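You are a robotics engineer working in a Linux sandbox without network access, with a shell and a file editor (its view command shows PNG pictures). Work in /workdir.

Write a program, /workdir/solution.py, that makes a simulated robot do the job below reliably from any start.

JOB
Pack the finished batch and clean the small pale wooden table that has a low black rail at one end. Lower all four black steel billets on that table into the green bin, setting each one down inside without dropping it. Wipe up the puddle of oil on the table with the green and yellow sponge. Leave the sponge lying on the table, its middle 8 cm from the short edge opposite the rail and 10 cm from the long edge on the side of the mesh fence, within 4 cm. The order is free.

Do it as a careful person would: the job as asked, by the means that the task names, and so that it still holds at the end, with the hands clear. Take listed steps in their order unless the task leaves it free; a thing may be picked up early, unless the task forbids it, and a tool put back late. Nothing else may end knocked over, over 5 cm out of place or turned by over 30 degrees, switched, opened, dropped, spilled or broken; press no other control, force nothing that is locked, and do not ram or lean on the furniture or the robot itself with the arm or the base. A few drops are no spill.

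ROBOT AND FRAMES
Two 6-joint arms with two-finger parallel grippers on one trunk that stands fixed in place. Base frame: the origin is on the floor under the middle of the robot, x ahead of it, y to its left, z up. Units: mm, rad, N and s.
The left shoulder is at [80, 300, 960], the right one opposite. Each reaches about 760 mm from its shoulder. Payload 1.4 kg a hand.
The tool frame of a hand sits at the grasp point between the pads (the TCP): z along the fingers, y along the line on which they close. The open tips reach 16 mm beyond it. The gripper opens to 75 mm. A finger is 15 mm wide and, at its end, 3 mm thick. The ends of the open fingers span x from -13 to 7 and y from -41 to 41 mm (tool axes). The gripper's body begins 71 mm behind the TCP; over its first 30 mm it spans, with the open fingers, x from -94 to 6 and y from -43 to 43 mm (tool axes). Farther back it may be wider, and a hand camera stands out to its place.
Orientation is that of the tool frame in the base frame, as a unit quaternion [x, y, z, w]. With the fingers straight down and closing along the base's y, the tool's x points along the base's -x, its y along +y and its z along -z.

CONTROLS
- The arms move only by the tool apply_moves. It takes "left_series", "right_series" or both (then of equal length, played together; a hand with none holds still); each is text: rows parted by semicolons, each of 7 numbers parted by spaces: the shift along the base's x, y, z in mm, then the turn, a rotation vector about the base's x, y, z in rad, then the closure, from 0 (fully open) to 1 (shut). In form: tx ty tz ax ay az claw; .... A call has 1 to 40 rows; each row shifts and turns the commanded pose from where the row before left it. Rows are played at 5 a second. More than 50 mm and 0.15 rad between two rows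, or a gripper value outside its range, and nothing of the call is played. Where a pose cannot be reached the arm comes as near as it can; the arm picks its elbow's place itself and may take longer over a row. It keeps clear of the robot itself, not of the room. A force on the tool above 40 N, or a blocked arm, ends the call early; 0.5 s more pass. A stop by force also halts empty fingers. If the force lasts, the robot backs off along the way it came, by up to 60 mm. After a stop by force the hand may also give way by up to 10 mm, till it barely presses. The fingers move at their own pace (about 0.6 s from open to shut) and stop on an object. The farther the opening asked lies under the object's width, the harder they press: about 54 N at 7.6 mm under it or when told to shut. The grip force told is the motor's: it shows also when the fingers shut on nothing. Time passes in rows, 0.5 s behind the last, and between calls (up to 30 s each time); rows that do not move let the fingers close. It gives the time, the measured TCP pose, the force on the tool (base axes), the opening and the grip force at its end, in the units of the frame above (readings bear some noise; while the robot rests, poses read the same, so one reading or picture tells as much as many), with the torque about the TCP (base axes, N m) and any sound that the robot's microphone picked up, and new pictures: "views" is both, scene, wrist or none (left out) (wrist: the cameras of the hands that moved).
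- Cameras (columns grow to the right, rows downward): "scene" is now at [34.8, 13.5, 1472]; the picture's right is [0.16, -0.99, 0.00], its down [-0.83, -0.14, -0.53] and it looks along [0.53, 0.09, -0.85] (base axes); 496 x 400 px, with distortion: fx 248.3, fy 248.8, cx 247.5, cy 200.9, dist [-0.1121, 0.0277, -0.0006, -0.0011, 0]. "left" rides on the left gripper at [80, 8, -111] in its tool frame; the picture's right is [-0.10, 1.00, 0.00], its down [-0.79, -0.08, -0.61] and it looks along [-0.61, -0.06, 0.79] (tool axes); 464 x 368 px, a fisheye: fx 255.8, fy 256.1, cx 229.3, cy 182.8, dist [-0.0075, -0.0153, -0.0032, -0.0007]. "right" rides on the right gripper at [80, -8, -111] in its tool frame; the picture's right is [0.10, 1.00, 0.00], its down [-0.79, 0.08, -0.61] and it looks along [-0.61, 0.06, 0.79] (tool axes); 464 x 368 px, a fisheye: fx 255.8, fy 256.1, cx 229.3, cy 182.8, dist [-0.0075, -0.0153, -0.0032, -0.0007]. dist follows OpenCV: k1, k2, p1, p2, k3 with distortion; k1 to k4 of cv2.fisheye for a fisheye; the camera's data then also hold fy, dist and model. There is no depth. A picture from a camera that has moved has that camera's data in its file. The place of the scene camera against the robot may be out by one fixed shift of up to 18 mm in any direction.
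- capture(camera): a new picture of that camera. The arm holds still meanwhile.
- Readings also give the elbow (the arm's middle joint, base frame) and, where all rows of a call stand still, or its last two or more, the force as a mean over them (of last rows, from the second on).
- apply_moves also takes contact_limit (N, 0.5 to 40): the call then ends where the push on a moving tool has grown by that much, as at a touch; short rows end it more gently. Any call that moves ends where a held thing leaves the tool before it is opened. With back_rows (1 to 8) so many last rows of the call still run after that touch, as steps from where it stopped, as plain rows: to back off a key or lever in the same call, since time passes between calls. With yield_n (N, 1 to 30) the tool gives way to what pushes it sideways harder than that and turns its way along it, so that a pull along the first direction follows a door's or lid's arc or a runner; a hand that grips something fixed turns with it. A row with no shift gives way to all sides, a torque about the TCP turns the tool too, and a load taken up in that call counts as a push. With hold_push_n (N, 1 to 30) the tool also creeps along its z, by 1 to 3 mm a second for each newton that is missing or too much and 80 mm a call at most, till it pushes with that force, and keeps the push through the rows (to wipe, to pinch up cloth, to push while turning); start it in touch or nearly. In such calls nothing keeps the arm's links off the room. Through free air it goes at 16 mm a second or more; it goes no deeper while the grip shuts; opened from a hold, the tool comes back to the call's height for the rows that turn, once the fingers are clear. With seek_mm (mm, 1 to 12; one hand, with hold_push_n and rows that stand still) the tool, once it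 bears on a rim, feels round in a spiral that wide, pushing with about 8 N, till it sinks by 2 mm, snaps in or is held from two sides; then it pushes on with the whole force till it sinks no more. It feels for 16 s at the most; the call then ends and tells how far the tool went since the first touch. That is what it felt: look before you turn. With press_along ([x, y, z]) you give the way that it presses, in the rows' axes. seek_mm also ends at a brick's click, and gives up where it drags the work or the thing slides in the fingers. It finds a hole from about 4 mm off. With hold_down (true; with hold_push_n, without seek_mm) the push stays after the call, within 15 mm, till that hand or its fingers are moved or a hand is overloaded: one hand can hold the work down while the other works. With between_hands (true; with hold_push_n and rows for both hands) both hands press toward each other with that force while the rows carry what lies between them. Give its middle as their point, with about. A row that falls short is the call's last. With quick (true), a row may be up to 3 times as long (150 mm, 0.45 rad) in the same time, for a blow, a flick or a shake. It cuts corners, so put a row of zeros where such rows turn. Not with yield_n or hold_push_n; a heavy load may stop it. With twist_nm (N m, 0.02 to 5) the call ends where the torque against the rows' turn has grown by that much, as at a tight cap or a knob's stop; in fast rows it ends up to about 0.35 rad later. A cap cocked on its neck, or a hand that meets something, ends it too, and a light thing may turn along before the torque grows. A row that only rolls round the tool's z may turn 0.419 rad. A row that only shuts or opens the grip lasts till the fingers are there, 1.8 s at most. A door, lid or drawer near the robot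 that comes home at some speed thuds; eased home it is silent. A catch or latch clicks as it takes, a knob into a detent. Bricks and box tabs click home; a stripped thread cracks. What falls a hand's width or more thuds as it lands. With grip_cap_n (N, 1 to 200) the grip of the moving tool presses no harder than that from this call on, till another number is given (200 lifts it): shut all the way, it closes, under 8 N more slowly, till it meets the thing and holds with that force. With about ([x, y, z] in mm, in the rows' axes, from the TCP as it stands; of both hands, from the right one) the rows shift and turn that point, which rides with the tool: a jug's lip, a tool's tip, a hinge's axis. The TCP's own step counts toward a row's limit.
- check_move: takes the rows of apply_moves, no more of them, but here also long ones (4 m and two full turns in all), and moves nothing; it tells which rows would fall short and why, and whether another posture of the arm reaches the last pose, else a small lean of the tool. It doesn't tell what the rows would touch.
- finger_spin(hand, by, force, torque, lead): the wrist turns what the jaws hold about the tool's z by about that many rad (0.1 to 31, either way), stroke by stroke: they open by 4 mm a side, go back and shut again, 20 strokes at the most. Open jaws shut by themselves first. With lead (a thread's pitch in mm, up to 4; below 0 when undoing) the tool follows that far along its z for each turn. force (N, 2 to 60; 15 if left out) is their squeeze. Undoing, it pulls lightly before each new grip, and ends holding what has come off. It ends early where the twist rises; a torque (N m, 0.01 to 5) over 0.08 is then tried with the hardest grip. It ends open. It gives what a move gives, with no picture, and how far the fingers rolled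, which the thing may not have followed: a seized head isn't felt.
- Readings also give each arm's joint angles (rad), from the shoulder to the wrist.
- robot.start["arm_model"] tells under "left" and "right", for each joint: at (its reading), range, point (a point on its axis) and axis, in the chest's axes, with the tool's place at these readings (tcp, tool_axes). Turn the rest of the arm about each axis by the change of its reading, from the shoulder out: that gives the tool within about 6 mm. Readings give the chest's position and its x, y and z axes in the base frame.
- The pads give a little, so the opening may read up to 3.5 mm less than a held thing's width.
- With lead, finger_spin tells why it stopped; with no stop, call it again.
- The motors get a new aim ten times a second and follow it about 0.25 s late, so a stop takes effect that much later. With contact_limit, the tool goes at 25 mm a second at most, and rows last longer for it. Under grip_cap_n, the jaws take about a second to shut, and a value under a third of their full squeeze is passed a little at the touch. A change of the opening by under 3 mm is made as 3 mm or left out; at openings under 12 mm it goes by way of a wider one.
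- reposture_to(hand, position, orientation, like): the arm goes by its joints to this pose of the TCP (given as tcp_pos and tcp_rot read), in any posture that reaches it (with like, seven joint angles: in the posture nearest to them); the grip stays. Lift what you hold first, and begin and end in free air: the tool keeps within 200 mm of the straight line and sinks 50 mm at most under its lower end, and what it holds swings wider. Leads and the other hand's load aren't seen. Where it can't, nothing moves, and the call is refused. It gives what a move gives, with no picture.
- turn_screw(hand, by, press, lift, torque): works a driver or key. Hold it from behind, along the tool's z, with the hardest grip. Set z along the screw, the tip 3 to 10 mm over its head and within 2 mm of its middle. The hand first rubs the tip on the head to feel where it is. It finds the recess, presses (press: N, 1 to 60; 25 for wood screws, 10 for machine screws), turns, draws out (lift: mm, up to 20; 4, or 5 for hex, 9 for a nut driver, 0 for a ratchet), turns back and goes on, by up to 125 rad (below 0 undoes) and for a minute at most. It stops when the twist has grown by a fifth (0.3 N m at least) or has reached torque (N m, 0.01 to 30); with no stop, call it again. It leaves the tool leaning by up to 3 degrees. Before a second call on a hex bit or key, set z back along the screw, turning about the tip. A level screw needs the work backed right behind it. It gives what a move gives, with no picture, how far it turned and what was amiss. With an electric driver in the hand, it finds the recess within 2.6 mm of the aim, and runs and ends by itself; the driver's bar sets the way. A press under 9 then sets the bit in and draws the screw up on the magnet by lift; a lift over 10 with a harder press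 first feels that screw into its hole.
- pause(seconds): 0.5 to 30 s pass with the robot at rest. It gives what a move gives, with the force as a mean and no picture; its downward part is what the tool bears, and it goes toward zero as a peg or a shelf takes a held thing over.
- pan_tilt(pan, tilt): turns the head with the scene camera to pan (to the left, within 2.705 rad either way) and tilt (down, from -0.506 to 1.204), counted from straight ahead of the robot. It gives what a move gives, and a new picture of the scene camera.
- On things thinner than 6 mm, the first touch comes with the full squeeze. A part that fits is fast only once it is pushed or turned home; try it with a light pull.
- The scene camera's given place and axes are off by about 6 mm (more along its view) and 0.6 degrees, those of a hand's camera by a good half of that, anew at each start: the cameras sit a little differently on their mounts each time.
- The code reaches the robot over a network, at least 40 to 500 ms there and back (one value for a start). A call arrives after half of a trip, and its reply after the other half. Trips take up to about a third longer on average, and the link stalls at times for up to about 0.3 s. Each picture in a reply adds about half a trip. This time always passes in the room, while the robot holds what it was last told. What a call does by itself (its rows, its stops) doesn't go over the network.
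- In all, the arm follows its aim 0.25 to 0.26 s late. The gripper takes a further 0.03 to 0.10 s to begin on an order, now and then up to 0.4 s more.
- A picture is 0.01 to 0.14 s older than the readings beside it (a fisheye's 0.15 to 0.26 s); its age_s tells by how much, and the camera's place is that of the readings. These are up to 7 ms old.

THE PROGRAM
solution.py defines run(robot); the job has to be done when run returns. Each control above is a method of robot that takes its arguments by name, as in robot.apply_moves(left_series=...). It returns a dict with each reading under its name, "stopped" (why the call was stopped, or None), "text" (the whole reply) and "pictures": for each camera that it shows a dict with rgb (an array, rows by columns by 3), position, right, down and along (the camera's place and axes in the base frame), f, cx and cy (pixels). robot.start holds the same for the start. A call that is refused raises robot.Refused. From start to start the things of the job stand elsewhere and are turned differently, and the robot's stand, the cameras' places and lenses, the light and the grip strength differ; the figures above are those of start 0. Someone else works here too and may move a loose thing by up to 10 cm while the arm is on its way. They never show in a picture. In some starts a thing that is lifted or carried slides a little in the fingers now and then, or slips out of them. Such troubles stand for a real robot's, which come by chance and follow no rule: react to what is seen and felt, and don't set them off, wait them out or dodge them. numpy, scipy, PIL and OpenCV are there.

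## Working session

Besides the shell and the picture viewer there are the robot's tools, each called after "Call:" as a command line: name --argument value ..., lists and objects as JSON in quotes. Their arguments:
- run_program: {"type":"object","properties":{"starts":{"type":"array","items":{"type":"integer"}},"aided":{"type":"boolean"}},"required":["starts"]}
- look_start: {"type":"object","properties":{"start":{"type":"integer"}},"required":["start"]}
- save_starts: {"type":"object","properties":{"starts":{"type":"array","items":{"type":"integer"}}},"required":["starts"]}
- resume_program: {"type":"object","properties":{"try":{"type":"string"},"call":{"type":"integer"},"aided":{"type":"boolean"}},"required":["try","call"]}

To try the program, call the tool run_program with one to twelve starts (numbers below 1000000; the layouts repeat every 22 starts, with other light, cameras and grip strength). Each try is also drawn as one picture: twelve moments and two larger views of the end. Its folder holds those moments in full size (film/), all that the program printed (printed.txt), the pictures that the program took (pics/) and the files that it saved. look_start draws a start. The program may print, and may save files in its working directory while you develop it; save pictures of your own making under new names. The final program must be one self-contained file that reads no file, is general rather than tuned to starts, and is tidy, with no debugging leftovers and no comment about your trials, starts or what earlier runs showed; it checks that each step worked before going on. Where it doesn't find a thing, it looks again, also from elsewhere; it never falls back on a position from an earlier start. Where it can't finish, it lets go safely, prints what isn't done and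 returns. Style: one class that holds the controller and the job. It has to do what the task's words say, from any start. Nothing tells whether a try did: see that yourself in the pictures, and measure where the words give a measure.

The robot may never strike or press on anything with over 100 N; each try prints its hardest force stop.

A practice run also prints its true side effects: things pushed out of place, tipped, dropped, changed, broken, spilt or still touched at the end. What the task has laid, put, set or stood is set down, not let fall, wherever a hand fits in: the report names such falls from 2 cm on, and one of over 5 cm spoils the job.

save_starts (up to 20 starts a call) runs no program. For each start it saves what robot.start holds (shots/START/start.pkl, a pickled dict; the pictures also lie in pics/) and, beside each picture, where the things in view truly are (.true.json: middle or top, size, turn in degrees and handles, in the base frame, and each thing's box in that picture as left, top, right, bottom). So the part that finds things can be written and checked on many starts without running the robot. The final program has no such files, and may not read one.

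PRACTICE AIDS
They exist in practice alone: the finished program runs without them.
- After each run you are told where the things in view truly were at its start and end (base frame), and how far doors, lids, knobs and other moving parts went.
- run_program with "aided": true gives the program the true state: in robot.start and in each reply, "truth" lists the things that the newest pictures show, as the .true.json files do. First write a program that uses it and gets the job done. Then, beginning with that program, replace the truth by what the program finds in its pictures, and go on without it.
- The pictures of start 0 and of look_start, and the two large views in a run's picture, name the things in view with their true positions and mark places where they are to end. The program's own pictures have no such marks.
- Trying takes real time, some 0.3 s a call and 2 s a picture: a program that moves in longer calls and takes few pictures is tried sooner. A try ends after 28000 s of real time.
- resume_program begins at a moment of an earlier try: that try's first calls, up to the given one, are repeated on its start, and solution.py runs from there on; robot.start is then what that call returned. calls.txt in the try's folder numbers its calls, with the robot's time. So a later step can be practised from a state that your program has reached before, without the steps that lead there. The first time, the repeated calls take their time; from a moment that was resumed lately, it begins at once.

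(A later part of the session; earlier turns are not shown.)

View /workdir/dev/m0.png

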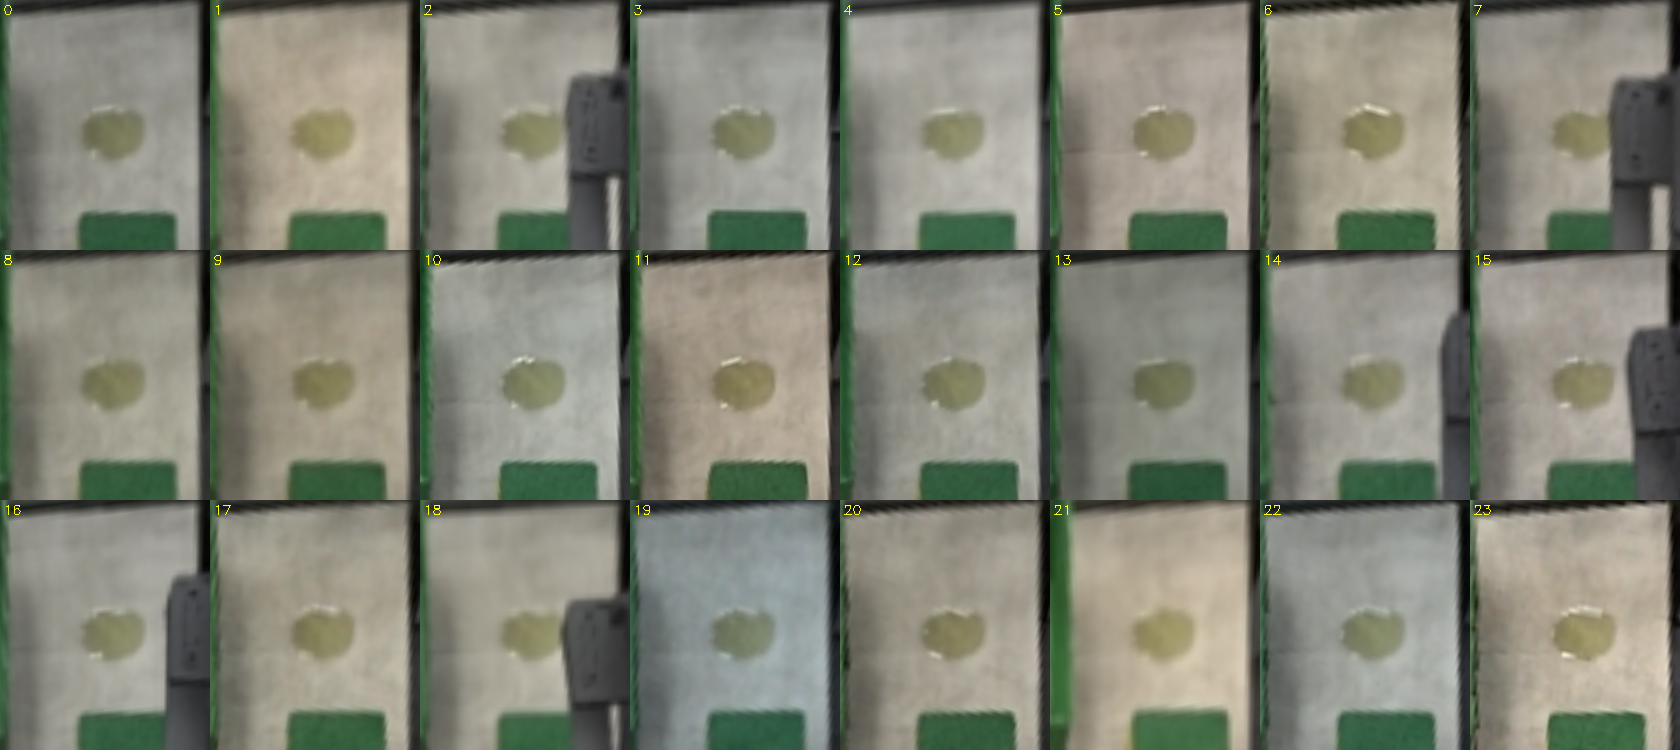

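```bash
cd /workdir && ls && wc -l src/*.py dev/*.py && cat src/a_geometry.py src/b_vision.py
```

```text
__pycache__
dev
pics
runs
shots
solution.py
src
start0
  185 src/a_geometry.py
  291 src/b_vision.py
  104 src/c_arm.py
  228 src/d_job.py
   97 src/e_plan.py
   68 src/f_work.py
   42 dev/cam.py
   44 dev/e1.py
   16 dev/e2.py
   21 dev/e3.py
   13 dev/e4.py
   31 dev/e5.py
   16 dev/e6.py
   29 dev/explore_base.py
   85 dev/hooks.py
   28 dev/kin.py
   25 dev/lib.py
   15 dev/mont.py
    5 dev/show.py
   14 dev/t1.py
   18 dev/t10.py
   27 dev/t11.py
   19 dev/t12.py
   11 dev/t13.py
    8 dev/t14.py
   18 dev/t15.py
   21 dev/t16.py
   19 dev/t17.py
   13 dev/t18.py
   28 dev/t2.py
   16 dev/t3.py
   18 dev/t4.py
   18 dev/t5.py
   54 dev/t6.py
   38 dev/t7.py
   15 dev/t8.py
   48 dev/t9.py
 1746 total
from copy import copy
from itertools import combinations, product
from types import SimpleNamespace as Record

import cv2
import numpy as np
from scipy.linalg import block_diag
from scipy.spatial import ConvexHull
from scipy.spatial.transform import Rotation

# Sizes in mm.  The table's frame: origin at the corner of its top that lies opposite the rail
# and on the fence's side, x toward the rail, y away from the fence, z up.  A thing's frame:
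# origin in the middle of its foot, x along its length (the bin's toward its low wall).
TABLE = np.array([475.0, 348.5])
TABLE_HEIGHT = 720.0
BIN_INSIDE, BIN_FLOOR, BIN_RIM = np.array([109.0, 67.0]), 4.0, 124.6
SIZES = {"billet": np.array([98.0, 32.2, 32.6]), "sponge": np.array([93.6, 64.0, 30.0])}
SPONGE_GOAL = np.array([80.0, 100.0])
FULL_OPENING = 75.0
PAD_MIDDLE = (-2.0, 0.0, 7.0)
GRIP_HEIGHT = {"billet": 19.0, "sponge": 20.0}
WEIGHT = {"billet": 7.7, "sponge": 0.0}
SPREAD = {"billet": 54.0, "sponge": FULL_OPENING}
RELEASE = {"billet": 45.0, "sponge": FULL_OPENING}
PITCHES = np.radians(np.arange(0, 49, 4))
BERTH = np.array([53.0, 28.5])
ENOUGH_ROOM, PICK_RESERVE = 0.5, 2.0
ELBOW, EASY_POSTURE = 2, np.array([0.0, 0.6, 1.4, 0.9, 1.57, 0.0])
# An arm's bias: what its six joints read too little (rad), then a shift of the whole arm.
BIAS_DOUBT = np.diag(np.square([0.03] * 6 + [12.0] * 3))
# How far (rad) friction makes each joint trail its command, and the joints' stiffness (N mm / rad).
FRICTION = np.array([0.003, 0.010, 0.006, 0.004, 0.004, 0.004])
STIFFNESS = np.array([80e3, 80e3, 80e3, 10e3, 10e3, 10e3])
# The plane of the base frame behind which the robot lets no part of a hand go at table height.
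TRUNK_FRONT = 170.0
NOTHING, PALE, DARK, GREEN, YELLOW, SHEEN = range(6)
# How far (pixels) outlines are sought in each round of a fit.
NARROW, MEDIUM, WIDE = (6, 4, 3, 3), (16, 10, 6, 4, 3, 3), (40, 25, 14, 8, 4, 3, 3)
STEADY = np.zeros((6, 6))
SCENE_DOUBT = np.diag(np.square([15, 15, 15, 0.02, 0.02, 0.05]))
TRAVEL_HEIGHT = 185.0


# ---------------------------------------------------------------- frames and solids

def frame(place=(0, 0, 0), turn=(0, 0, 0)):
    """A 4 x 4 pose from a place and a rotation vector or matrix."""
    pose = np.eye(4)
    turn = np.array(turn, float)
    pose[:3, :3] = turn if turn.ndim == 2 else Rotation.from_rotvec(turn).as_matrix()
    pose[:3, 3] = place
    return pose


def flat(x, y, yaw, z=0.0):
    return frame((x, y, z), (0, 0, yaw))


def raised(pose, lift):
    return frame((0, 0, lift)) @ pose


def yaw_of(pose):
    return np.arctan2(pose[1, 0], pose[0, 0])


def carry(pose, points):
    return np.asarray(points, float) @ pose[:3, :3].T + pose[:3, 3]


def inverse(pose):
    return frame(-pose[:3, :3].T @ pose[:3, 3], pose[:3, :3].T)


def gap(start, goal):
    """Shift and rotation vector, in the outer frame, that take one pose to another."""
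    turn = Rotation.from_matrix(goal[:3, :3] @ start[:3, :3].T).as_rotvec()
    return np.r_[goal[:3, 3] - start[:3, 3], turn]


def apart(start, goal):
    """How far two poses are apart in mm, a turn counting as at 80 mm from its axis."""
    way = gap(start, goal)
    return max(np.linalg.norm(way[:3]), 80 * np.linalg.norm(way[3:]))


def nudged(pose, step):
    """The opposite of gap."""
    return frame(pose[:3, 3] + step[:3], Rotation.from_rotvec(step[3:]).as_matrix() @ pose[:3, :3])


def unit(vectors):
    return vectors / (np.linalg.norm(vectors, axis=-1, keepdims=True) + 1e-12)


def solid(corners, colour, spacing=4.0):
    """A convex solid: its faces, and points along its edges with the two faces that meet there."""
    corners = np.array(corners, float)
    faces = np.unique(ConvexHull(corners).equations.round(5), axis=0)
    on_face = abs(corners @ faces[:, :3].T + faces[:, 3]) < 0.05
    rows = []
    for a, b in combinations(range(len(faces)), 2):
        ends = corners[on_face[:, a] & on_face[:, b]]
        if len(ends) == 2:
            count = max(1, round(np.linalg.norm(ends[1] - ends[0]) / spacing))
            step = (ends[1] - ends[0]) / count
            rows += [(ends[0] + (k + 0.5) * step, step, faces[a, :3], faces[b, :3])
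                     for k in range(count)]
    return Record(corners=corners, faces=faces, edges=np.array(rows), colour=colour)


def box(xs, ys, zs, colour):
    return solid(list(product(xs, ys, zs)), colour)


def rounded(half_a, half_b, radius):
    """The outline of a rectangle with rounded corners."""
    return [(sa * (half_a - radius + radius * np.cos(t)), sb * (half_b - radius + radius * np.sin(t)))
            for sa, sb, t in product((-1, 1), (-1, 1), np.radians([11, 45, 79]))]


def bin_solids():
    x, y = BIN_INSIDE
    parts = [box((-x, x), (-y, y), (BIN_FLOOR - 0.1, BIN_FLOOR), SHEEN)]
    walls = [[(-113.4, 70.3, 0), (-x, 70.3, 0), (-114.6, 75, BIN_RIM), (-x, 75, BIN_RIM)],
             [(x, 70.3, 0), (112.3, 70.3, 0), (113, 70.3, 68.4), (117, 70.3, 68.4)]]
    parts += [solid([(a, side * b, c) for a, b, c in wall for side in (-1, 1)], GREEN) for wall in walls]
    flank = [*product((-113.4, 112.3), (y, 70.3), [0]), *product((-114.6, 117), (71, 75), [BIN_RIM])]
    flange = [*product((110.7, 114.2), (62.4, 71.7), [60]), *product((113, 116.5), (64.7, 74), [BIN_RIM])]
    return parts + [solid(np.multiply(part, (1, side, 1)), GREEN)
                    for part in (flank, flange) for side in (-1, 1)]


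def finger_solids(opening):
    """The two fingers in the tool's frame, from sections (z, back, front, thickness)."""
    sections = [(15, -3.2, 5.5, 3), (10.9, -9.3, 5.6, 3.7), (-10.7, -24.8, 6.1, 6.9), (-60, -95, 7.1, 26.1)]
    return [solid([(x, side * (opening / 2 + y), z) for z, back, front, thickness in part
                   for x in (back, front) for y in (0, thickness)], DARK, 2.5)
            for side in (-1, 1) for part in (sections[:3], sections[2:])]


SHAPES = {
    "table": [box((0, TABLE[0]), (0, TABLE[1]), (-0.5, 0), PALE),
              box((TABLE[0], TABLE[0] + 12), (0, TABLE[1]), (-0.5, 20), DARK)],
    "bin": bin_solids(),
    "billet": [solid([(end, k * a, 16.5 + k * b) for a, b in rounded(16.05, 16.05, 5.7)
                      for end, k in ((-49.3, 0.61), (-37.6, 1), (46.9, 1))], DARK)],
    "sponge": [solid([(a, b, z) for a, b in rounded(46.8, 32, 7.5) for z in heights], colour)
               for heights, colour in (((0, 25), YELLOW), ((25, 30), GREEN))],
    "fingers": finger_solids(FULL_OPENING),
}
# The rest of a hand in the tool's frame: body, motor, wrist, the camera's stalk, the camera.
HAND = [box((-94, 7), (-43, 43), (-101, -60), DARK), box((-74, -14), (-30, 30), (-170, -101), DARK),
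        box((-90, 5), (-45, 45), (-240, -170), DARK), box((-14, 70), (-15, 15), (-127, -118), DARK),
        solid([(x, y, z) for x, z in ((100, -122), (84, -102), (64, -118), (80, -138)) for y in (-22, 22)], DARK)]


def thing(kind, pose, doubt=(8.0, 8.0, 0.1), free=(0, 1, 5), held=False):
    """A thing with its pose, the three ways in which that may be off, and their covariance."""
    return Record(kind=kind, solids=SHAPES[kind], pose=pose, free=list(free), held=held,
                  doubt=np.diag(np.square(doubt)), shown=0.0, seen=0.0)


def displace(item, step):
    """Moves a thing by a step in its three free ways."""
    twist = np.zeros(6)
    twist[item.free] = step
    item.pose = item.pose @ frame(twist[:3], twist[3:])


def cast(things, origin, rays):
    """Where rays first meet the things: distance, number of the thing (or -1) and colour."""
    depth = np.full(len(rays), np.inf)
    owner = np.full(len(rays), -1)
    colour = np.full(len(rays), NOTHING)
    for number, item in enumerate(things):
        start, way = carry(inverse(item.pose), origin), rays @ item.pose[:3, :3]
        for part in item.solids:
            slope = way @ part.faces[:, :3].T + 1e-12
            reach = -(part.faces[:, :3] @ start + part.faces[:, 3]) / slope
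            enter = np.where(slope < 0, reach, -np.inf).max(1)
            hit = (enter < np.where(slope > 0, reach, np.inf).min(1)) & (enter > 0) & (enter < depth)
            depth[hit], owner[hit], colour[hit] = enter[hit], number, part.colour
    return depth, owner, colour


# ---------------------------------------------------------------- pictures

def camera_pose(picture):
    axes = np.array([picture["right"], picture["down"], picture["along"]], float).T
    return frame(picture["position"], Rotation.from_matrix(axes).as_matrix())


def to_pixels(lens, local):
    """Pixels of points given in the camera's frame."""
    x, y, z = np.moveaxis(local, -1, 0)
    k = lens["dist"]
    if lens["model"] == "fisheye":
        r = np.hypot(x, y) + 1e-9
        t = np.minimum(np.arctan2(r, z), 1.5)
        scale = t * np.polyval([k[3], k[2], k[1], k[0], 1], t * t) / r
        a, b = x * scale, y * scale
    else:
        x, y = x / np.maximum(z, 1e-6), y / np.maximum(z, 1e-6)
        r2 = x * x + y * y
        scale = np.polyval([k[4], k[1], k[0], 1], np.minimum(r2, 3.0))
        a = x * scale + 2 * k[2] * x * y + k[3] * (r2 + 2 * x * x)
        b = y * scale + 2 * k[3] * x * y + k[2] * (r2 + 2 * y * y)
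    return np.stack([lens["f"] * a + lens["cx"], lens["fy"] * b + lens["cy"]], -1)


def project(view, points):
    return to_pixels(view.lens, carry(inverse(view.pose), points))


def sample(image, pixels):
    """The image at these pixels (any leading shape); zero outside it."""
    shape = pixels.shape[:-1]
    spots = np.clip(pixels.reshape(-1, 2), -1e4, 1e4).astype(np.float32)
    spots = np.pad(spots, ((0, -len(spots) % 512 + 512), (0, 0))).reshape(-1, 512, 2)
    values = cv2.remap(image, spots, None, cv2.INTER_LINEAR)
    return values.reshape(-1, *image.shape[2:])[:int(np.prod(shape))].reshape(shape + image.shape[2:])


def make_view(picture, pose):
    """A picture with the camera's pose and a mask of the pixels that can be used."""
    rgb = picture["rgb"].astype(np.float32)
    rows, columns = np.indices(rgb.shape[:2])
    clear = np.ones(rgb.shape[:2], np.float32)
    if picture["model"] == "fisheye":
        clear[np.hypot(columns - picture["cx"], rows - picture["cy"]) > 0.98 * picture["f"]] = 0
    return Record(lens=picture, rgb=rgb, pose=pose, clear=clear)


def ramp(values, low, high):
    return np.clip((values - low) / (high - low), 0, 1)


def table_white(view, things):
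    """The colour of the bare table in this view; the whole picture stands in where little of it shows."""
    spots = np.stack(np.meshgrid(*(np.arange(10, size, 15) for size in TABLE), [0]), -1).reshape(-1, 3)
    origin, pixels = view.pose[:3, 3], project(view, spots)
    bare = (cast(things, origin, unit(spots - origin))[2] == PALE) & (sample(view.clear, pixels) > 0.99)
    probes = sample(view.rgb, pixels)[bare] if bare.sum() > 30 else view.rgb.reshape(-1, 3)
    paleness = probes.min(1)
    low, high = np.percentile(paleness, [60, 95])
    return np.median(probes[(paleness >= low) & (paleness <= high)], axis=0) + 1


def sort_colours(view, white):
    """Rates how well each pixel fits each of the colours."""
    red, green, blue = np.moveaxis(view.rgb / white, -1, 0)
    light = (red + green + blue) / 3
    view.tones = {PALE: light, DARK: -light, SHEEN: 2 * (red + blue),
                  GREEN: 3 * (green - red), YELLOW: 2 * (red - blue)}
    view.glow = cv2.GaussianBlur(light, (0, 0), 3)
    smooth = {key: cv2.GaussianBlur(tone, (0, 0), 0.7) for key, tone in view.tones.items()}
    greenness = ramp(smooth[GREEN] / (smooth[PALE] + 0.1), 0.12, 0.42)
    yellowness = ramp(smooth[YELLOW] / (smooth[PALE] + 0.1), 0.35, 0.75) * (1 - greenness)
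    grey = (1 - greenness) * (1 - yellowness)
    pale = ramp(smooth[PALE], 0.42, 0.62)
    view.maps = {PALE: grey * pale, DARK: grey * (1 - pale), GREEN: greenness, YELLOW: yellowness,
                 SHEEN: np.zeros_like(grey)}


def outlines(view, things):
    """Points of the things' outlines that should show as a change of colour in this view."""
    origin = view.pose[:3, 3]
    parts = [(number, part.colour, part.edges @ item.pose[:3, :3].T, item.pose[:3, 3])
             for number, item in enumerate(things) for part in item.solids]
    owner = np.concatenate([np.full(len(edges), number) for number, _, edges, _ in parts])
    inner = np.concatenate([np.full(len(edges), colour) for _, colour, edges, _ in parts])
    point = np.concatenate([edges[:, 0] + place for _, _, edges, place in parts])
    step, first, second = np.concatenate([edges[:, 1:] for _, _, edges, _ in parts]).transpose(1, 0, 2)
    sight = point - origin
    pixel = project(view, point)
    keep = ((sight * first).sum(1) * (sight * second).sum(1) < 0) & (sample(view.clear, pixel) > 0.99)
    owner, inner, point, step, sight, pixel = (a[keep] for a in (owner, inner, point, step, sight, pixel))
    outward = unit(np.cross(step, sight))
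    outward *= np.sign((outward * (first + second)[keep]).sum(1))[:, None]
    distance = np.linalg.norm(sight, axis=1)
    depth_in, owner_in, colour_in = cast(things, origin, unit(unit(sight) - 0.003 * outward))
    depth_out, _, outer = cast(things, origin, unit(unit(sight) + 0.008 * outward))
    keep = (owner_in == owner) & (colour_in == inner) & (outer != inner) & (depth_out > distance - 8)
    keep &= ~((inner == GREEN) & (outer == SHEEN)) & ~((inner == DARK) & (outer == NOTHING))
    along = project(view, point + step) - pixel
    normal = unit(along)[:, ::-1] * (1, -1)
    normal *= np.sign((normal * (project(view, point + outward) - pixel)).sum(1))[:, None]
    weight = np.minimum(np.linalg.norm(along, axis=1) / 4, 1)
    return Record(owner=owner[keep], inner=inner[keep], outer=outer[keep], point=point[keep],
                  pixel=pixel[keep], normal=normal[keep], weight=weight[keep])


def match(view, edge, window):
    """How far along its normal each outline point finds its change of colour (nan: nowhere)."""
    fine = window <= 6
    pitch, width = (0.5, 3) if fine else (1.0, 3)
    offsets = np.arange(-window / pitch - width, window / pitch + width + 1) * pitch
    line = edge.pixel[:, None] + offsets[:, None] * edge.normal[:, None]
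    aside = edge.normal[:, None, ::-1] * (1.2, -1.2)
    profile = np.zeros(line.shape[:2], np.float32)
    crease = (edge.inner == SHEEN) & (edge.outer == GREEN)
    inner, outer = (np.where((side == SHEEN) & ~crease, GREEN, side) for side in (edge.inner, edge.outer))
    for colour in (DARK, PALE, YELLOW, GREEN, SHEEN):
        sign = (inner == colour) * 1.0 - (outer == colour)
        rows = sign != 0
        image = (view.tones if fine else view.maps)[colour]
        profile[rows] = sign[rows, None] * np.mean(
            [sample(image, line[rows] + k * aside[rows]) for k in (-1, 0, 1)], axis=0)
    kernel = np.r_[np.ones(width), 0, -np.ones(width)][None] / width
    change = cv2.filter2D(profile, -1, kernel)
    if fine:
        change /= 0.2 + sample(view.glow, line)
    change *= cv2.erode(sample(view.clear, line), np.ones_like(kernel, np.uint8)) > 0.99
    change, offsets = change[:, width:-width], offsets[width:-width]
    best = (change * np.exp(-(offsets / (3 * window if fine else window)) ** 2)).argmax(1)
    inside = (best > 0) & (best < len(offsets) - 1)
    best = np.clip(best, 1, len(offsets) - 2)
    before, peak, after = (change[np.arange(len(best)), best + k] for k in (-1, 0, 1))
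    between = np.clip(0.5 * (after - before) / np.maximum(2 * peak - before - after, 1e-6), -1, 1)
    return np.where(inside & (peak > (0.14 if fine else 0.3)), offsets[best] + between * pitch, np.nan)


def align(view, things, camera_doubt, windows, start=None):
    """Fits copies of the camera and of the things to the outlines in the view.

    The unknowns are six for the camera and three for each thing; start is a first step in them.
    Each copy tells how much outline it should show, and which share of that was seen."""
    view, things = copy(view), [copy(item) for item in things]
    doubt = block_diag(camera_doubt, *(item.doubt for item in things))
    stiffness = normal_matrix = np.linalg.inv(doubt + 1e-10 * np.eye(len(doubt)))
    spans = [slice(6 + 3 * number, 9 + 3 * number) for number in range(len(things))]
    moved = np.zeros(len(doubt))

    def advance(step):
        moved[:] += step
        before, view.pose = view.pose, nudged(view.pose, step[:6])
        for item, span in zip(things, spans):
            displace(item, step[span])
            if item.held:
                item.pose = view.pose @ inverse(before) @ item.pose

    if start is not None:
        advance(np.linalg.cholesky(doubt + 1e-12 * np.eye(len(doubt))) @ start)
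    for window in windows:
        edge = outlines(view, things)
        miss = match(view, edge, window) if len(edge.point) else np.zeros(0)
        found = ~np.isnan(miss)
        for number, item in enumerate(things):
            weight = edge.weight * (edge.owner == number)
            item.shown = weight.sum()
            item.seen = weight[found & (abs(miss) < 1.5)].sum() / (item.shown + 1e-6)
        if not found.any():
            continue
        point, pixel, normal, owner, weight, miss = (
            column[found] for column in (edge.point, edge.pixel, edge.normal, edge.owner, edge.weight, miss))
        slope = np.stack([((project(view, point + 0.1 * axis) - pixel) * normal).sum(1) / 0.1
                          for axis in np.eye(3)], 1)
        jacobian = np.zeros((len(point), len(doubt)))
        jacobian[:, :6] = -np.c_[slope, np.cross(point - view.pose[:3, 3], slope)]
        for number, item in enumerate(things):
            rows = (owner == number) & (window <= max(MEDIUM) or item.held)
            local = slope[rows] @ item.pose[:3, :3]
            twist = np.c_[local, np.cross(carry(inverse(item.pose), point[rows]), local)]
            jacobian[rows, spans[number]] = twist[:, item.free]
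            if item.held:
                jacobian[rows, :6] = 0
        scale = max(0.6, window / 5)
        step = np.zeros(len(doubt))
        for softness in (3, 2, 1, 1, 1):
            trust = weight / (1 + ((miss - jacobian @ step) / (softness * scale)) ** 2) / (2 * scale) ** 2
            normal_matrix = stiffness + jacobian.T @ (trust[:, None] * jacobian)
            step = np.linalg.solve(normal_matrix, jacobian.T @ (trust * miss) - stiffness @ moved)
        advance(step)
    doubt = np.linalg.inv(normal_matrix)
    for item, span in zip(things, spans):
        item.doubt = doubt[span, span]
    matched = sum(item.shown * item.seen for item in things)
    return Record(view=view, things=things, camera_doubt=doubt[:6, :6],
                  seen=matched / (sum(item.shown for item in things) + 1e-6),
                  merit=matched - moved @ stiffness @ moved)


def best_alignment(view, things, camera_doubt):
    """Aligns with ever wider windows, and then from scattered starts, until the fit is good."""
    scatter = np.random.default_rng(0).normal(size=(10, 6 + 3 * len(things)))
    attempts = [(NARROW, None), (MEDIUM, None), (WIDE, None)] + [(MEDIUM, start) for start in scatter]
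    fits = []
    for windows, start in attempts:
        fits.append(align(view, things, camera_doubt, windows, start))
        best = max(fits, key=lambda fit: fit.merit)
        if len(fits) > 1 and best.seen > 0.85:
            break
    return best


def cover(view, placed, margin):
    """A mask of the pixels that these (solids, pose) pairs hide, grown by a margin."""
    mask = np.zeros(view.clear.shape, np.uint8)
    for solids, pose in placed:
        for part in solids:
            pixels = project(view, carry(pose, np.r_[part.corners, part.edges[:, 0]]))
            cv2.fillConvexPoly(mask, cv2.convexHull(np.clip(pixels, -2000, 2000).round().astype(np.int32)), 1)
    return cv2.dilate(mask, cv2.getStructuringElement(cv2.MORPH_ELLIPSE, (2 * margin + 1,) * 2))


def from_above(view, image, xs, ys, height):
    """The image as it lies on a level plane, on a grid of xs by ys."""
    return sample(image, project(view, np.stack(np.broadcast_arrays(xs[:, None], ys, height), -1)))


def best_place(layers, xs, ys, yaws):
    """Score and pose at which rectangles cover the most evidence.

    Each layer is (evidence on the grid of xs by ys, x span, y span, weight)."""
    pitch = xs[1] - xs[0]
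    reach = int(max(np.hypot(max(map(abs, a)), max(map(abs, b))) for _, a, b, _ in layers) / pitch) + 1
    dx, dy = np.mgrid[-reach:reach + 1, -reach:reach + 1] * pitch
    scores = np.zeros((len(yaws), len(xs), len(ys)))
    for score, yaw in zip(scores, yaws):
        own = dx * np.cos(yaw) + dy * np.sin(yaw), dy * np.cos(yaw) - dx * np.sin(yaw)
        for evidence, *spans, weight in layers:
            kernel = np.prod([ramp(np.minimum(at - low, high - at), -pitch / 2, pitch / 2)
                              for at, (low, high) in zip(own, spans)], axis=0)
            score += weight * cv2.filter2D(evidence, -1, kernel / kernel.sum(), borderType=cv2.BORDER_CONSTANT)
    turn, row, column = np.unravel_index(scores.argmax(), scores.shape)
    return scores.max(), flat(xs[row], ys[column], yaws[turn])


def find_table(view):
    """The likeliest pose of the table in a view whose pose is in the base frame."""
    xs, ys = np.arange(0, 1200, 10.0), np.arange(-800, 800, 10.0)
    bright = from_above(view, (1 - 2 * view.maps[DARK]) * view.clear, xs, ys, TABLE_HEIGHT)
    green = from_above(view, view.maps[GREEN], xs, ys, TABLE_HEIGHT)
    x, y = TABLE / 2
    layers = [(bright + green, (-x, x), (-y, y), 1), (bright, (-x - 40, -x), (-y, y), -0.25),
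              (bright, (-x, x), (y, y + 40), -0.25), (bright, (-x, x), (-y - 40, -y), -0.25)]
    _, middle = best_place(layers, xs, ys, np.radians(np.arange(-80, 81, 4)))
    return middle @ frame((-x, -y, TABLE_HEIGHT))


def find_thing(view, kind, others):
    """Score (-1 to 1) and pose of the likeliest thing of this kind on the table, besides the others."""
    xs, ys = (np.arange(-60, size + 60, 4.0) for size in TABLE)
    on_table = np.outer(abs(xs - TABLE[0] / 2) < TABLE[0] / 2, abs(ys - TABLE[1] / 2) < TABLE[1] / 2)
    colour = view.maps[DARK] if kind == "billet" else view.maps[GREEN] + view.maps[YELLOW]
    evidence = ((2 * colour - 1) * view.clear).astype(np.float32)
    for item in others:
        if item.kind != "table":
            hidden = cover(view, [(item.solids, item.pose)], 1) > 0
            alike = (item.kind == "billet") == (kind == "billet")
            evidence[hidden] = 0 if alike else np.maximum(evidence[hidden], 0)
    x, y, z = (114, 71, 66) if kind == "bin" else SIZES[kind] / (2, 2, 1) - 2
    foot, top = (from_above(view, evidence, xs, ys, height) for height in (2, z))
    foot = np.where(on_table, foot, np.float32(-0.5))
    layers = [(foot, (-x, x), (-y, y), 0.5), (top, (-x, x), (-y, y), 0.5)]
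    return best_place(layers, xs, ys, np.radians(np.arange(-90, 90, 6)))


def discover(view, kind, others):
    """A thing of this kind that the view shows besides the others, or None."""
    score, pose = find_thing(view, kind, others)
    if score < 0.4:
        return None
    poses = [pose, pose @ flat(0, 0, np.pi)]
    if kind == "sponge":
        poses[1] = pose @ frame((0, 0, SIZES[kind][2]), (np.pi, 0, 0))
    if kind == "billet" and any(lies_in(pose, item) for item in others if item.kind == "bin"):
        poses = [frame((0, 0, BIN_FLOOR)) @ pose for pose in poses]
    found = max((align(view, others + [thing(kind, pose)], STEADY, MEDIUM).things[-1] for pose in poses),
                key=lambda item: item.shown * (item.seen - 0.5))
    return found if found.seen > 0.6 and found.shown > 10 else None


def lies_in(pose, container):
    return bool((abs(carry(inverse(container.pose), pose[:3, 3])[:2]) < BIN_INSIDE).all())
```

```bash
cd /workdir && cat src/c_arm.py src/d_job.py
```

```text
# ---------------------------------------------------------------- arms

def make_arm(name, start):
    """An arm's joints, its camera's mount and what is known of their errors."""
    model = start["arm_model"][name]
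    chest = frame(start["chest position"], np.transpose(start["chest axes"]))
    joints = np.flatnonzero(np.any(model["axis"], axis=1))
    zero, limits, points, axes = (np.array(model[key], float)[joints] for key in ("at", "range", "point", "axis"))
    limits += (0.08, -0.08)
    limits[ELBOW, 0] = 0.55
    tool_axes = Rotation.from_matrix(np.transpose(model["tool_axes"])).as_matrix()
    tcp = frame(start[name + "_tcp_pos"], Rotation.from_quat(start[name + "_tcp_rot"]).as_matrix())
    return Record(name=name, joints=joints, zero=zero, limits=limits, points=carry(chest, points),
                  axes=unit(axes) @ chest[:3, :3].T, tool=chest @ frame(model["tcp"], tool_axes),
                  mount=inverse(tcp) @ camera_pose(start["pictures"][name]), mount_doubt=25 * np.eye(3),
                  bias=np.zeros(9), doubt=BIAS_DOUBT.copy(), last_look=zero, white=None, lag=np.zeros(6),
                  opening=FULL_OPENING, bearing=0.0, load=None, grip=None)


def forward(arm, angles):
    """The tool's poses in the base frame, and their Jacobians, for rows of joint angles."""
    poses = np.tile(np.eye(4), (len(angles), 1, 1))
    axes, points = [], []
    for axis, point, change in zip(arm.axes, arm.points, (angles - arm.zero).T):
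        axes.append(poses[:, :3, :3] @ axis)
        points.append(poses[:, :3, :3] @ point + poses[:, :3, 3])
        poses[:, :3, :3] = poses[:, :3, :3] @ Rotation.from_rotvec(change[:, None] * axis).as_matrix()
        poses[:, :3, 3] = points[-1] - poses[:, :3, :3] @ point
    poses = poses @ arm.tool
    shifts = np.cross(axes, poses[:, :3, 3] - np.array(points))
    return poses, np.concatenate([shifts, axes], -1).transpose(1, 2, 0)


def backward(arm, goals):
    """Joint angles that come nearest to these poses in the base frame, and what is missing (mm)."""
    lever = np.array([1, 1, 1, 150, 150, 150.0])
    angles = np.tile(EASY_POSTURE, (len(goals), 1))
    for _ in range(30):
        poses, jacobians = forward(arm, angles)
        turns = Rotation.from_matrix(goals[:, :3, :3] @ poses[:, :3, :3].transpose(0, 2, 1)).as_rotvec()
        miss = np.c_[goals[:, :3, 3] - poses[:, :3, 3], turns] * lever
        jacobians = jacobians * lever[:, None]
        for _ in range(2):
            across = jacobians.transpose(0, 2, 1)
            step = np.linalg.solve(across @ jacobians + 30 * np.eye(6), across @ miss[..., None])[..., 0]
            stuck = np.where(step < 0, angles <= arm.limits[:, 0], angles >= arm.limits[:, 1])
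            jacobians = jacobians * ~stuck[:, None]
        step *= 0.4 / np.maximum(abs(step).max(1, keepdims=True), 0.4)
        angles = np.clip(angles + step, *arm.limits.T)
    return angles, np.linalg.norm(miss, axis=1)


def surface(solids, every):
    """Points spread over the edges of these solids."""
    return np.concatenate([np.r_[part.corners, part.edges[::every, 0]] for part in solids])


def hand_points(opening):
    return np.r_[surface(HAND, 1), surface(finger_solids(opening), 2)]


def clearances(poses, points, things):
    """How far these points, carried by each of the poses, keep from each solid of the things."""
    points = np.c_[points, np.ones(len(points))].T.astype(np.float32)
    rooms = [np.full(len(poses), 100.0)]
    for item in things:
        local = (inverse(item.pose) @ np.array(poses)).astype(np.float32) @ points
        rooms += [(part.faces.astype(np.float32) @ local).max(1).min(1)
                  for part in item.solids if part.colour not in (PALE, SHEEN)]
    return np.array(rooms)


def tightest(rooms):
    """A smooth minimum down the rows, so that the best choice keeps evenly clear of everything."""
    return -1.5 * np.log(np.exp(-np.clip(rooms, -100, 100) / 1.5).sum(0))


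def grip_pose(kind, pitch, flipped):
    """The pose in the tool's frame of a thing that is held by its middle, the hand pitched against it."""
    tool = frame((0, 0, GRIP_HEIGHT[kind]), (0, 0, np.pi * flipped)) @ frame(turn=(0, np.pi - pitch, 0))
    return frame(PAD_MIDDLE) @ inverse(tool)


def tipped(pose, lean, tilt):
    """A billet's pose on level ground, rocked about its length and its width till it stands on an edge."""
    middle = frame((0, 0, SIZES["billet"][2] / 2))
    rocked = pose @ middle @ frame(turn=(lean, 0, 0)) @ frame(turn=(0, tilt, 0)) @ inverse(middle)
    return raised(rocked, pose[2, 3] - carry(rocked, SHAPES["billet"][0].corners)[:, 2].min())


def block_points(kind):
    """Points round and along the lower half of a thing."""
    x, y, z = SIZES[kind] / 2
    return surface([box((-x, x), span, (0, z), DARK) for span in ((-y, 0), (0, y))], 1)


def over_table(poses, margin):
    return (abs(np.asarray(poses)[..., :2, 3] - TABLE / 2) < TABLE / 2 - margin).all(-1)


def line(start, goal, shares):
    return [nudged(start, gap(start, goal) * share) for share in shares]


# ---------------------------------------------------------------- the controller and the job

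class PackAndClean:
    """Keeps a model of the table and of both hands in the table's frame, and works from it."""

    def __init__(self, robot):
        self.robot = robot
        self.reading = robot.start
        self.arms = [make_arm(name, robot.start) for name in ("left", "right")]
        self.stand = frame((0, 0, -TABLE_HEIGHT))
        self.things = []

    # ------------------------------------------------------------ moving

    def angles(self, arm):
        return np.array(self.reading[arm.name + "_joint angles"])[arm.joints]

    def tcp(self, arm):
        """Where the tool truly is, as far as is known."""
        poses, _ = forward(arm, self.angles(arm)[None] + arm.bias[:6])
        return frame(arm.bias[6:]) @ self.stand @ poses[0]

    def postures(self, arm, goals):
        """The joint readings that put the tool truly at these poses, and what is missing (mm)."""
        biased = copy(arm)
        biased.zero = arm.zero - arm.bias[:6]
        return backward(biased, inverse(frame(arm.bias[6:]) @ self.stand) @ np.array(goals))

    def play(self, arm, steps):
        """Plays steps (shift and turn in the base frame) to their end, or raises a RuntimeError."""
        closure = 1 - arm.opening / FULL_OPENING
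        rows = [" ".join(f"{value:.4f}" for value in (*step, closure)) for step in steps]
        for first in range(0, len(rows), 40):
            self.reading = self.robot.apply_moves(**{arm.name + "_series": ";".join(rows[first:first + 40])})
            if arm.load:
                arm.load.pose = self.tcp(arm) @ arm.grip
            if self.reading["stopped"] or "out of reach" in self.reading["text"]:
                arm.lag = np.zeros(6)
                raise RuntimeError(f"the {arm.name} hand stopped: {self.reading['stopped'] or 'out of reach'}")

    def go(self, arm, *goals, pace=30.0, bearing=None):
        """Moves the tool along straight lines, by at most pace mm a row.

        Each joint is led by its friction and by what it gives under the weight that the hand bears;
        bearing (N, below zero to press down) changes that weight from now on."""
        path = [self.tcp(arm)]
        for goal in goals:
            way = gap(path[-1], goal)
            count = int(1.6 * max(np.linalg.norm(way[:3]) / pace, np.linalg.norm(way[3:]) / 0.12)) + 1
            count = max(count, 5)
            path += line(path[-1], goal, (1 - np.cos(np.pi * np.arange(1, count + 1) / count)) / 2)
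        angles = np.r_[[self.angles(arm)], self.postures(arm, path[1:])[0]]
        weights = np.interp(range(len(path)), (0, 4), (arm.bearing, arm.bearing if bearing is None else bearing))
        arm.bearing = weights[-1]
        friction = FRICTION * (1 + abs(arm.bearing) / 20)
        lags = [arm.lag]
        for change in np.diff(angles, axis=0):
            lags.append(np.clip(lags[-1] + 5 * change, -friction, friction))
        give = forward(arm, angles)[1][:, 2] * weights[:, None] / STIFFNESS
        poses, _ = forward(arm, angles + lags + give)
        steps = []
        for step in map(gap, poses, poses[1:]):
            parts = int(max(np.linalg.norm(step[:3]) / 48, np.linalg.norm(step[3:]) / 0.14)) + 1
            steps += [step / parts] * parts
        self.play(arm, steps + [np.zeros(6)])
        arm.lag = np.clip(lags[-1] + 0.5 * (angles[-1] - self.angles(arm)), -friction, friction)

    def settle(self, arm, goal, within=3.0):
        """Takes out what the soft joints left over."""
        for _ in range(2):
            if apart(self.tcp(arm), goal) > within:
                self.go(arm, goal, pace=5)

    def lower(self, arm, goal):
        """Goes straight down to a goal, after lining up above it; raises a RuntimeError if held up."""
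        above = raised(goal, self.tcp(arm)[2, 3] - goal[2, 3])
        if apart(self.tcp(arm), above) > 3:
            self.go(arm, raised(above, -4), pace=5)
        for _ in range(2):
            self.go(arm, goal, pace=10)
            if self.tcp(arm)[2, 3] < goal[2, 3] + 7:
                return
        raise RuntimeError(f"the {arm.name} hand met something on its way down")

    def travel(self, arm, goal):
        """Goes across to the goal: low where the way is clear, else above everything on the table."""
        here = self.tcp(arm)
        ends = [raised(pose, max(here[2, 3], goal[2, 3]) - pose[2, 3]) for pose in (here, goal)]
        way = np.array(line(*ends, np.linspace(0, 1, 20)))
        points = hand_points(FULL_OPENING)
        if arm.load:
            points = np.r_[points, carry(arm.grip, block_points(arm.load.kind))]
        if not over_table(way, 0).all() or clearances(way, points, self.things).min() < 8:
            ends = [raised(pose, max(0, TRAVEL_HEIGHT - pose[2, 3])) for pose in ends]
        corners = [end for end, pose in zip(ends, (here, goal)) if end[2, 3] > pose[2, 3] + 8]
        self.go(arm, *corners, goal, pace=30 if arm.load else 42)

    def set_opening(self, arm, opening):
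        arm.opening = opening
        self.play(arm, np.zeros((4, 6)))
        return self.reading[arm.name + "_opening"]

    def park(self, arm):
        side = np.sign(arm.points[0, 1])
        self.travel(arm, self.stand @ frame((340, 320 * side, TABLE_HEIGHT + 220), (0, np.pi, 0)))

    # ------------------------------------------------------------ seeing

    def known(self, kind):
        return [item for item in self.things if item.kind == kind]

    def packed(self, item):
        return item.kind == "billet" and any(lies_in(item.pose, container) for container in self.known("bin"))

    def update_things(self, view, camera_doubt, held=()):
        """Fits camera and things to a view, and looks anew for those that are not where they were."""
        for item in self.things[1:]:
            item.doubt = item.doubt + np.diag(np.square([0.7, 0.7, 0.007]))
        things = self.things + list(held)
        fit = best_alignment(view, things, camera_doubt)
        for item, fitted in sorted(zip(self.things[1:], fit.things[1:]), key=lambda pair: pair[1].seen):
            if fitted.shown < 12 or fitted.seen > 0.8:
                continue
            rival = discover(fit.view, item.kind, [other for other in fit.things if other is not fitted])
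            if rival and rival.seen > fitted.seen + 0.15:
                self.relocate(item, rival.pose)
                fit = best_alignment(view, things, camera_doubt)
        for item, fitted in zip(things, fit.things):
            vars(item).update(vars(fitted))
        self.things[1:] = [item for item in self.things[1:]
                           if item.shown < 12 or item.seen > 0.3 or self.packed(item)]
        return fit

    def relocate(self, item, pose):
        riders = [other for other in self.things if item.kind == "bin" and self.packed(other)]
        shift = pose @ inverse(item.pose)
        for moved in riders + [item]:
            vars(moved).update(vars(thing(moved.kind, shift @ moved.pose)))

    def complete(self, view):
        """Adds the things that the view shows and the model lacks."""
        for kind, count in (("bin", 1), ("sponge", 1), ("billet", 4)):
            while len(self.known(kind)) + sum(arm.load is not None and arm.load.kind == kind for arm in self.arms) < count:
                item = discover(view, kind, self.things)
                if not item:
                    break
                self.things.append(item)

    def find_the_table(self):
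        for pan, tilt in ((0, 1.0), (0, 0.8), (0.5, 0.9), (-0.5, 0.9)):
            self.reading = self.robot.pan_tilt(pan=pan, tilt=tilt)
            picture = self.reading["pictures"]["scene"]
            view = make_view(picture, camera_pose(picture))
            sort_colours(view, table_white(view, []))
            view.pose = inverse(find_table(view)) @ view.pose
            self.things = [thing("table", np.eye(4), (0, 0, 0))]
            sort_colours(view, table_white(view, self.things))
            fit = self.update_things(view, SCENE_DOUBT)
            self.complete(fit.view)
            if self.known("bin"):
                fit = self.update_things(fit.view, SCENE_DOUBT)
            if self.known("bin") and self.things[0].seen > 0.6:
                stand = fit.view.pose @ inverse(camera_pose(picture))
                middle = np.r_[TABLE / 2, 0]
                self.stand = frame(middle, (0, 0, yaw_of(stand))) @ frame(-carry(inverse(stand), middle))
                return fit.view
        raise RuntimeError("the table with the green bin was not found")

    def look(self, arm):
        """Takes a picture with a hand's camera; corrects the things, the grip and the arm's bias."""
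        picture = self.robot.capture(camera=arm.name)["pictures"][arm.name]
        opening = self.reading[arm.name + "_opening"]
        tcp = self.tcp(arm)
        view = make_view(picture, tcp @ arm.mount)
        bare = view.clear
        margin = 5 + int(2 * np.sqrt(arm.mount_doubt.max()))
        body = cover(view, [([box((-100, 8), (-70, 70), (-140, -52), DARK)], tcp)], margin)
        view.clear = bare * (1 - body) * (1 - cover(view, [(finger_solids(opening), tcp)], margin))
        if arm.white is None:
            arm.white = table_white(view, self.things)
        sort_colours(view, arm.white)
        held = [thing(arm.load.kind, tcp @ arm.grip, (1, 1, 0.015), (0, 2, 4), held=True)] if arm.load else []

        angles = self.angles(arm)
        drift = np.r_[0.004 + 0.02 * abs(angles - arm.last_look), 1, 1, 1]
        arm.doubt, arm.last_look = arm.doubt + np.diag(drift ** 2), angles
        jacobian = forward(arm, angles[None] + arm.bias[:6])[1][0]
        shifts, turns = self.stand[:3, :3] @ jacobian.reshape(2, 3, 6)
        shifts = shifts + np.cross(turns.T, view.pose[:3, 3] - tcp[:3, 3]).T
        effect = np.block([[shifts, np.eye(3)], [turns, np.zeros((3, 3))]])
        expected = effect @ arm.doubt @ effect.T
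        fit = self.update_things(view, expected, held)
        if held and held[0].shown > 12 and held[0].seen < 0.75:
            self.refit_grip(arm, fit.view, held[0])
        if arm.mount_doubt.max() > 0.4 and opening > FULL_OPENING - 2:
            self.calibrate(arm, fit.view, bare * (1 - body))
        gain = arm.doubt @ effect.T @ np.linalg.inv(expected)
        arm.bias = arm.bias + gain @ gap(tcp @ arm.mount, fit.view.pose)
        arm.doubt = arm.doubt - gain @ (expected - fit.camera_doubt) @ gain.T
        if arm.load:
            arm.load.pose = self.tcp(arm) @ arm.grip
        self.complete(fit.view)
        fit.held = held
        return fit

    def refit_grip(self, arm, view, held):
        """Finds where the held thing has slid to in the fingers."""
        loose = thing(held.kind, held.pose, (6, 6, 0.15), held.free, held=True)
        loose = best_alignment(view, self.things + [loose], STEADY).things[-1]
        if loose.seen > max(0.75, held.seen + 0.25) and loose.shown > 0.7 * held.shown:
            arm.grip = arm.mount @ inverse(view.pose) @ loose.pose

    def calibrate(self, arm, view, clear):
        """Finds the camera's place on the hand from the outlines of the open fingers."""
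        view = copy(view)
        view.clear = clear
        fingers = thing("fingers", view.pose @ inverse(arm.mount), free=(0, 1, 2))
        fingers.doubt = arm.mount_doubt
        fingers = best_alignment(view, self.things + [fingers], STEADY).things[-1]
        if fingers.seen > 0.7:
            arm.mount, arm.mount_doubt = inverse(fingers.pose) @ view.pose, fingers.doubt

    def overview(self, arm, x=70.0, y=TABLE[1] / 2):
        arm.opening = FULL_OPENING
        self.travel(arm, frame((x, y, TRAVEL_HEIGHT + 20), (0, np.pi - 0.1, 0)))
        return self.look(arm)
```

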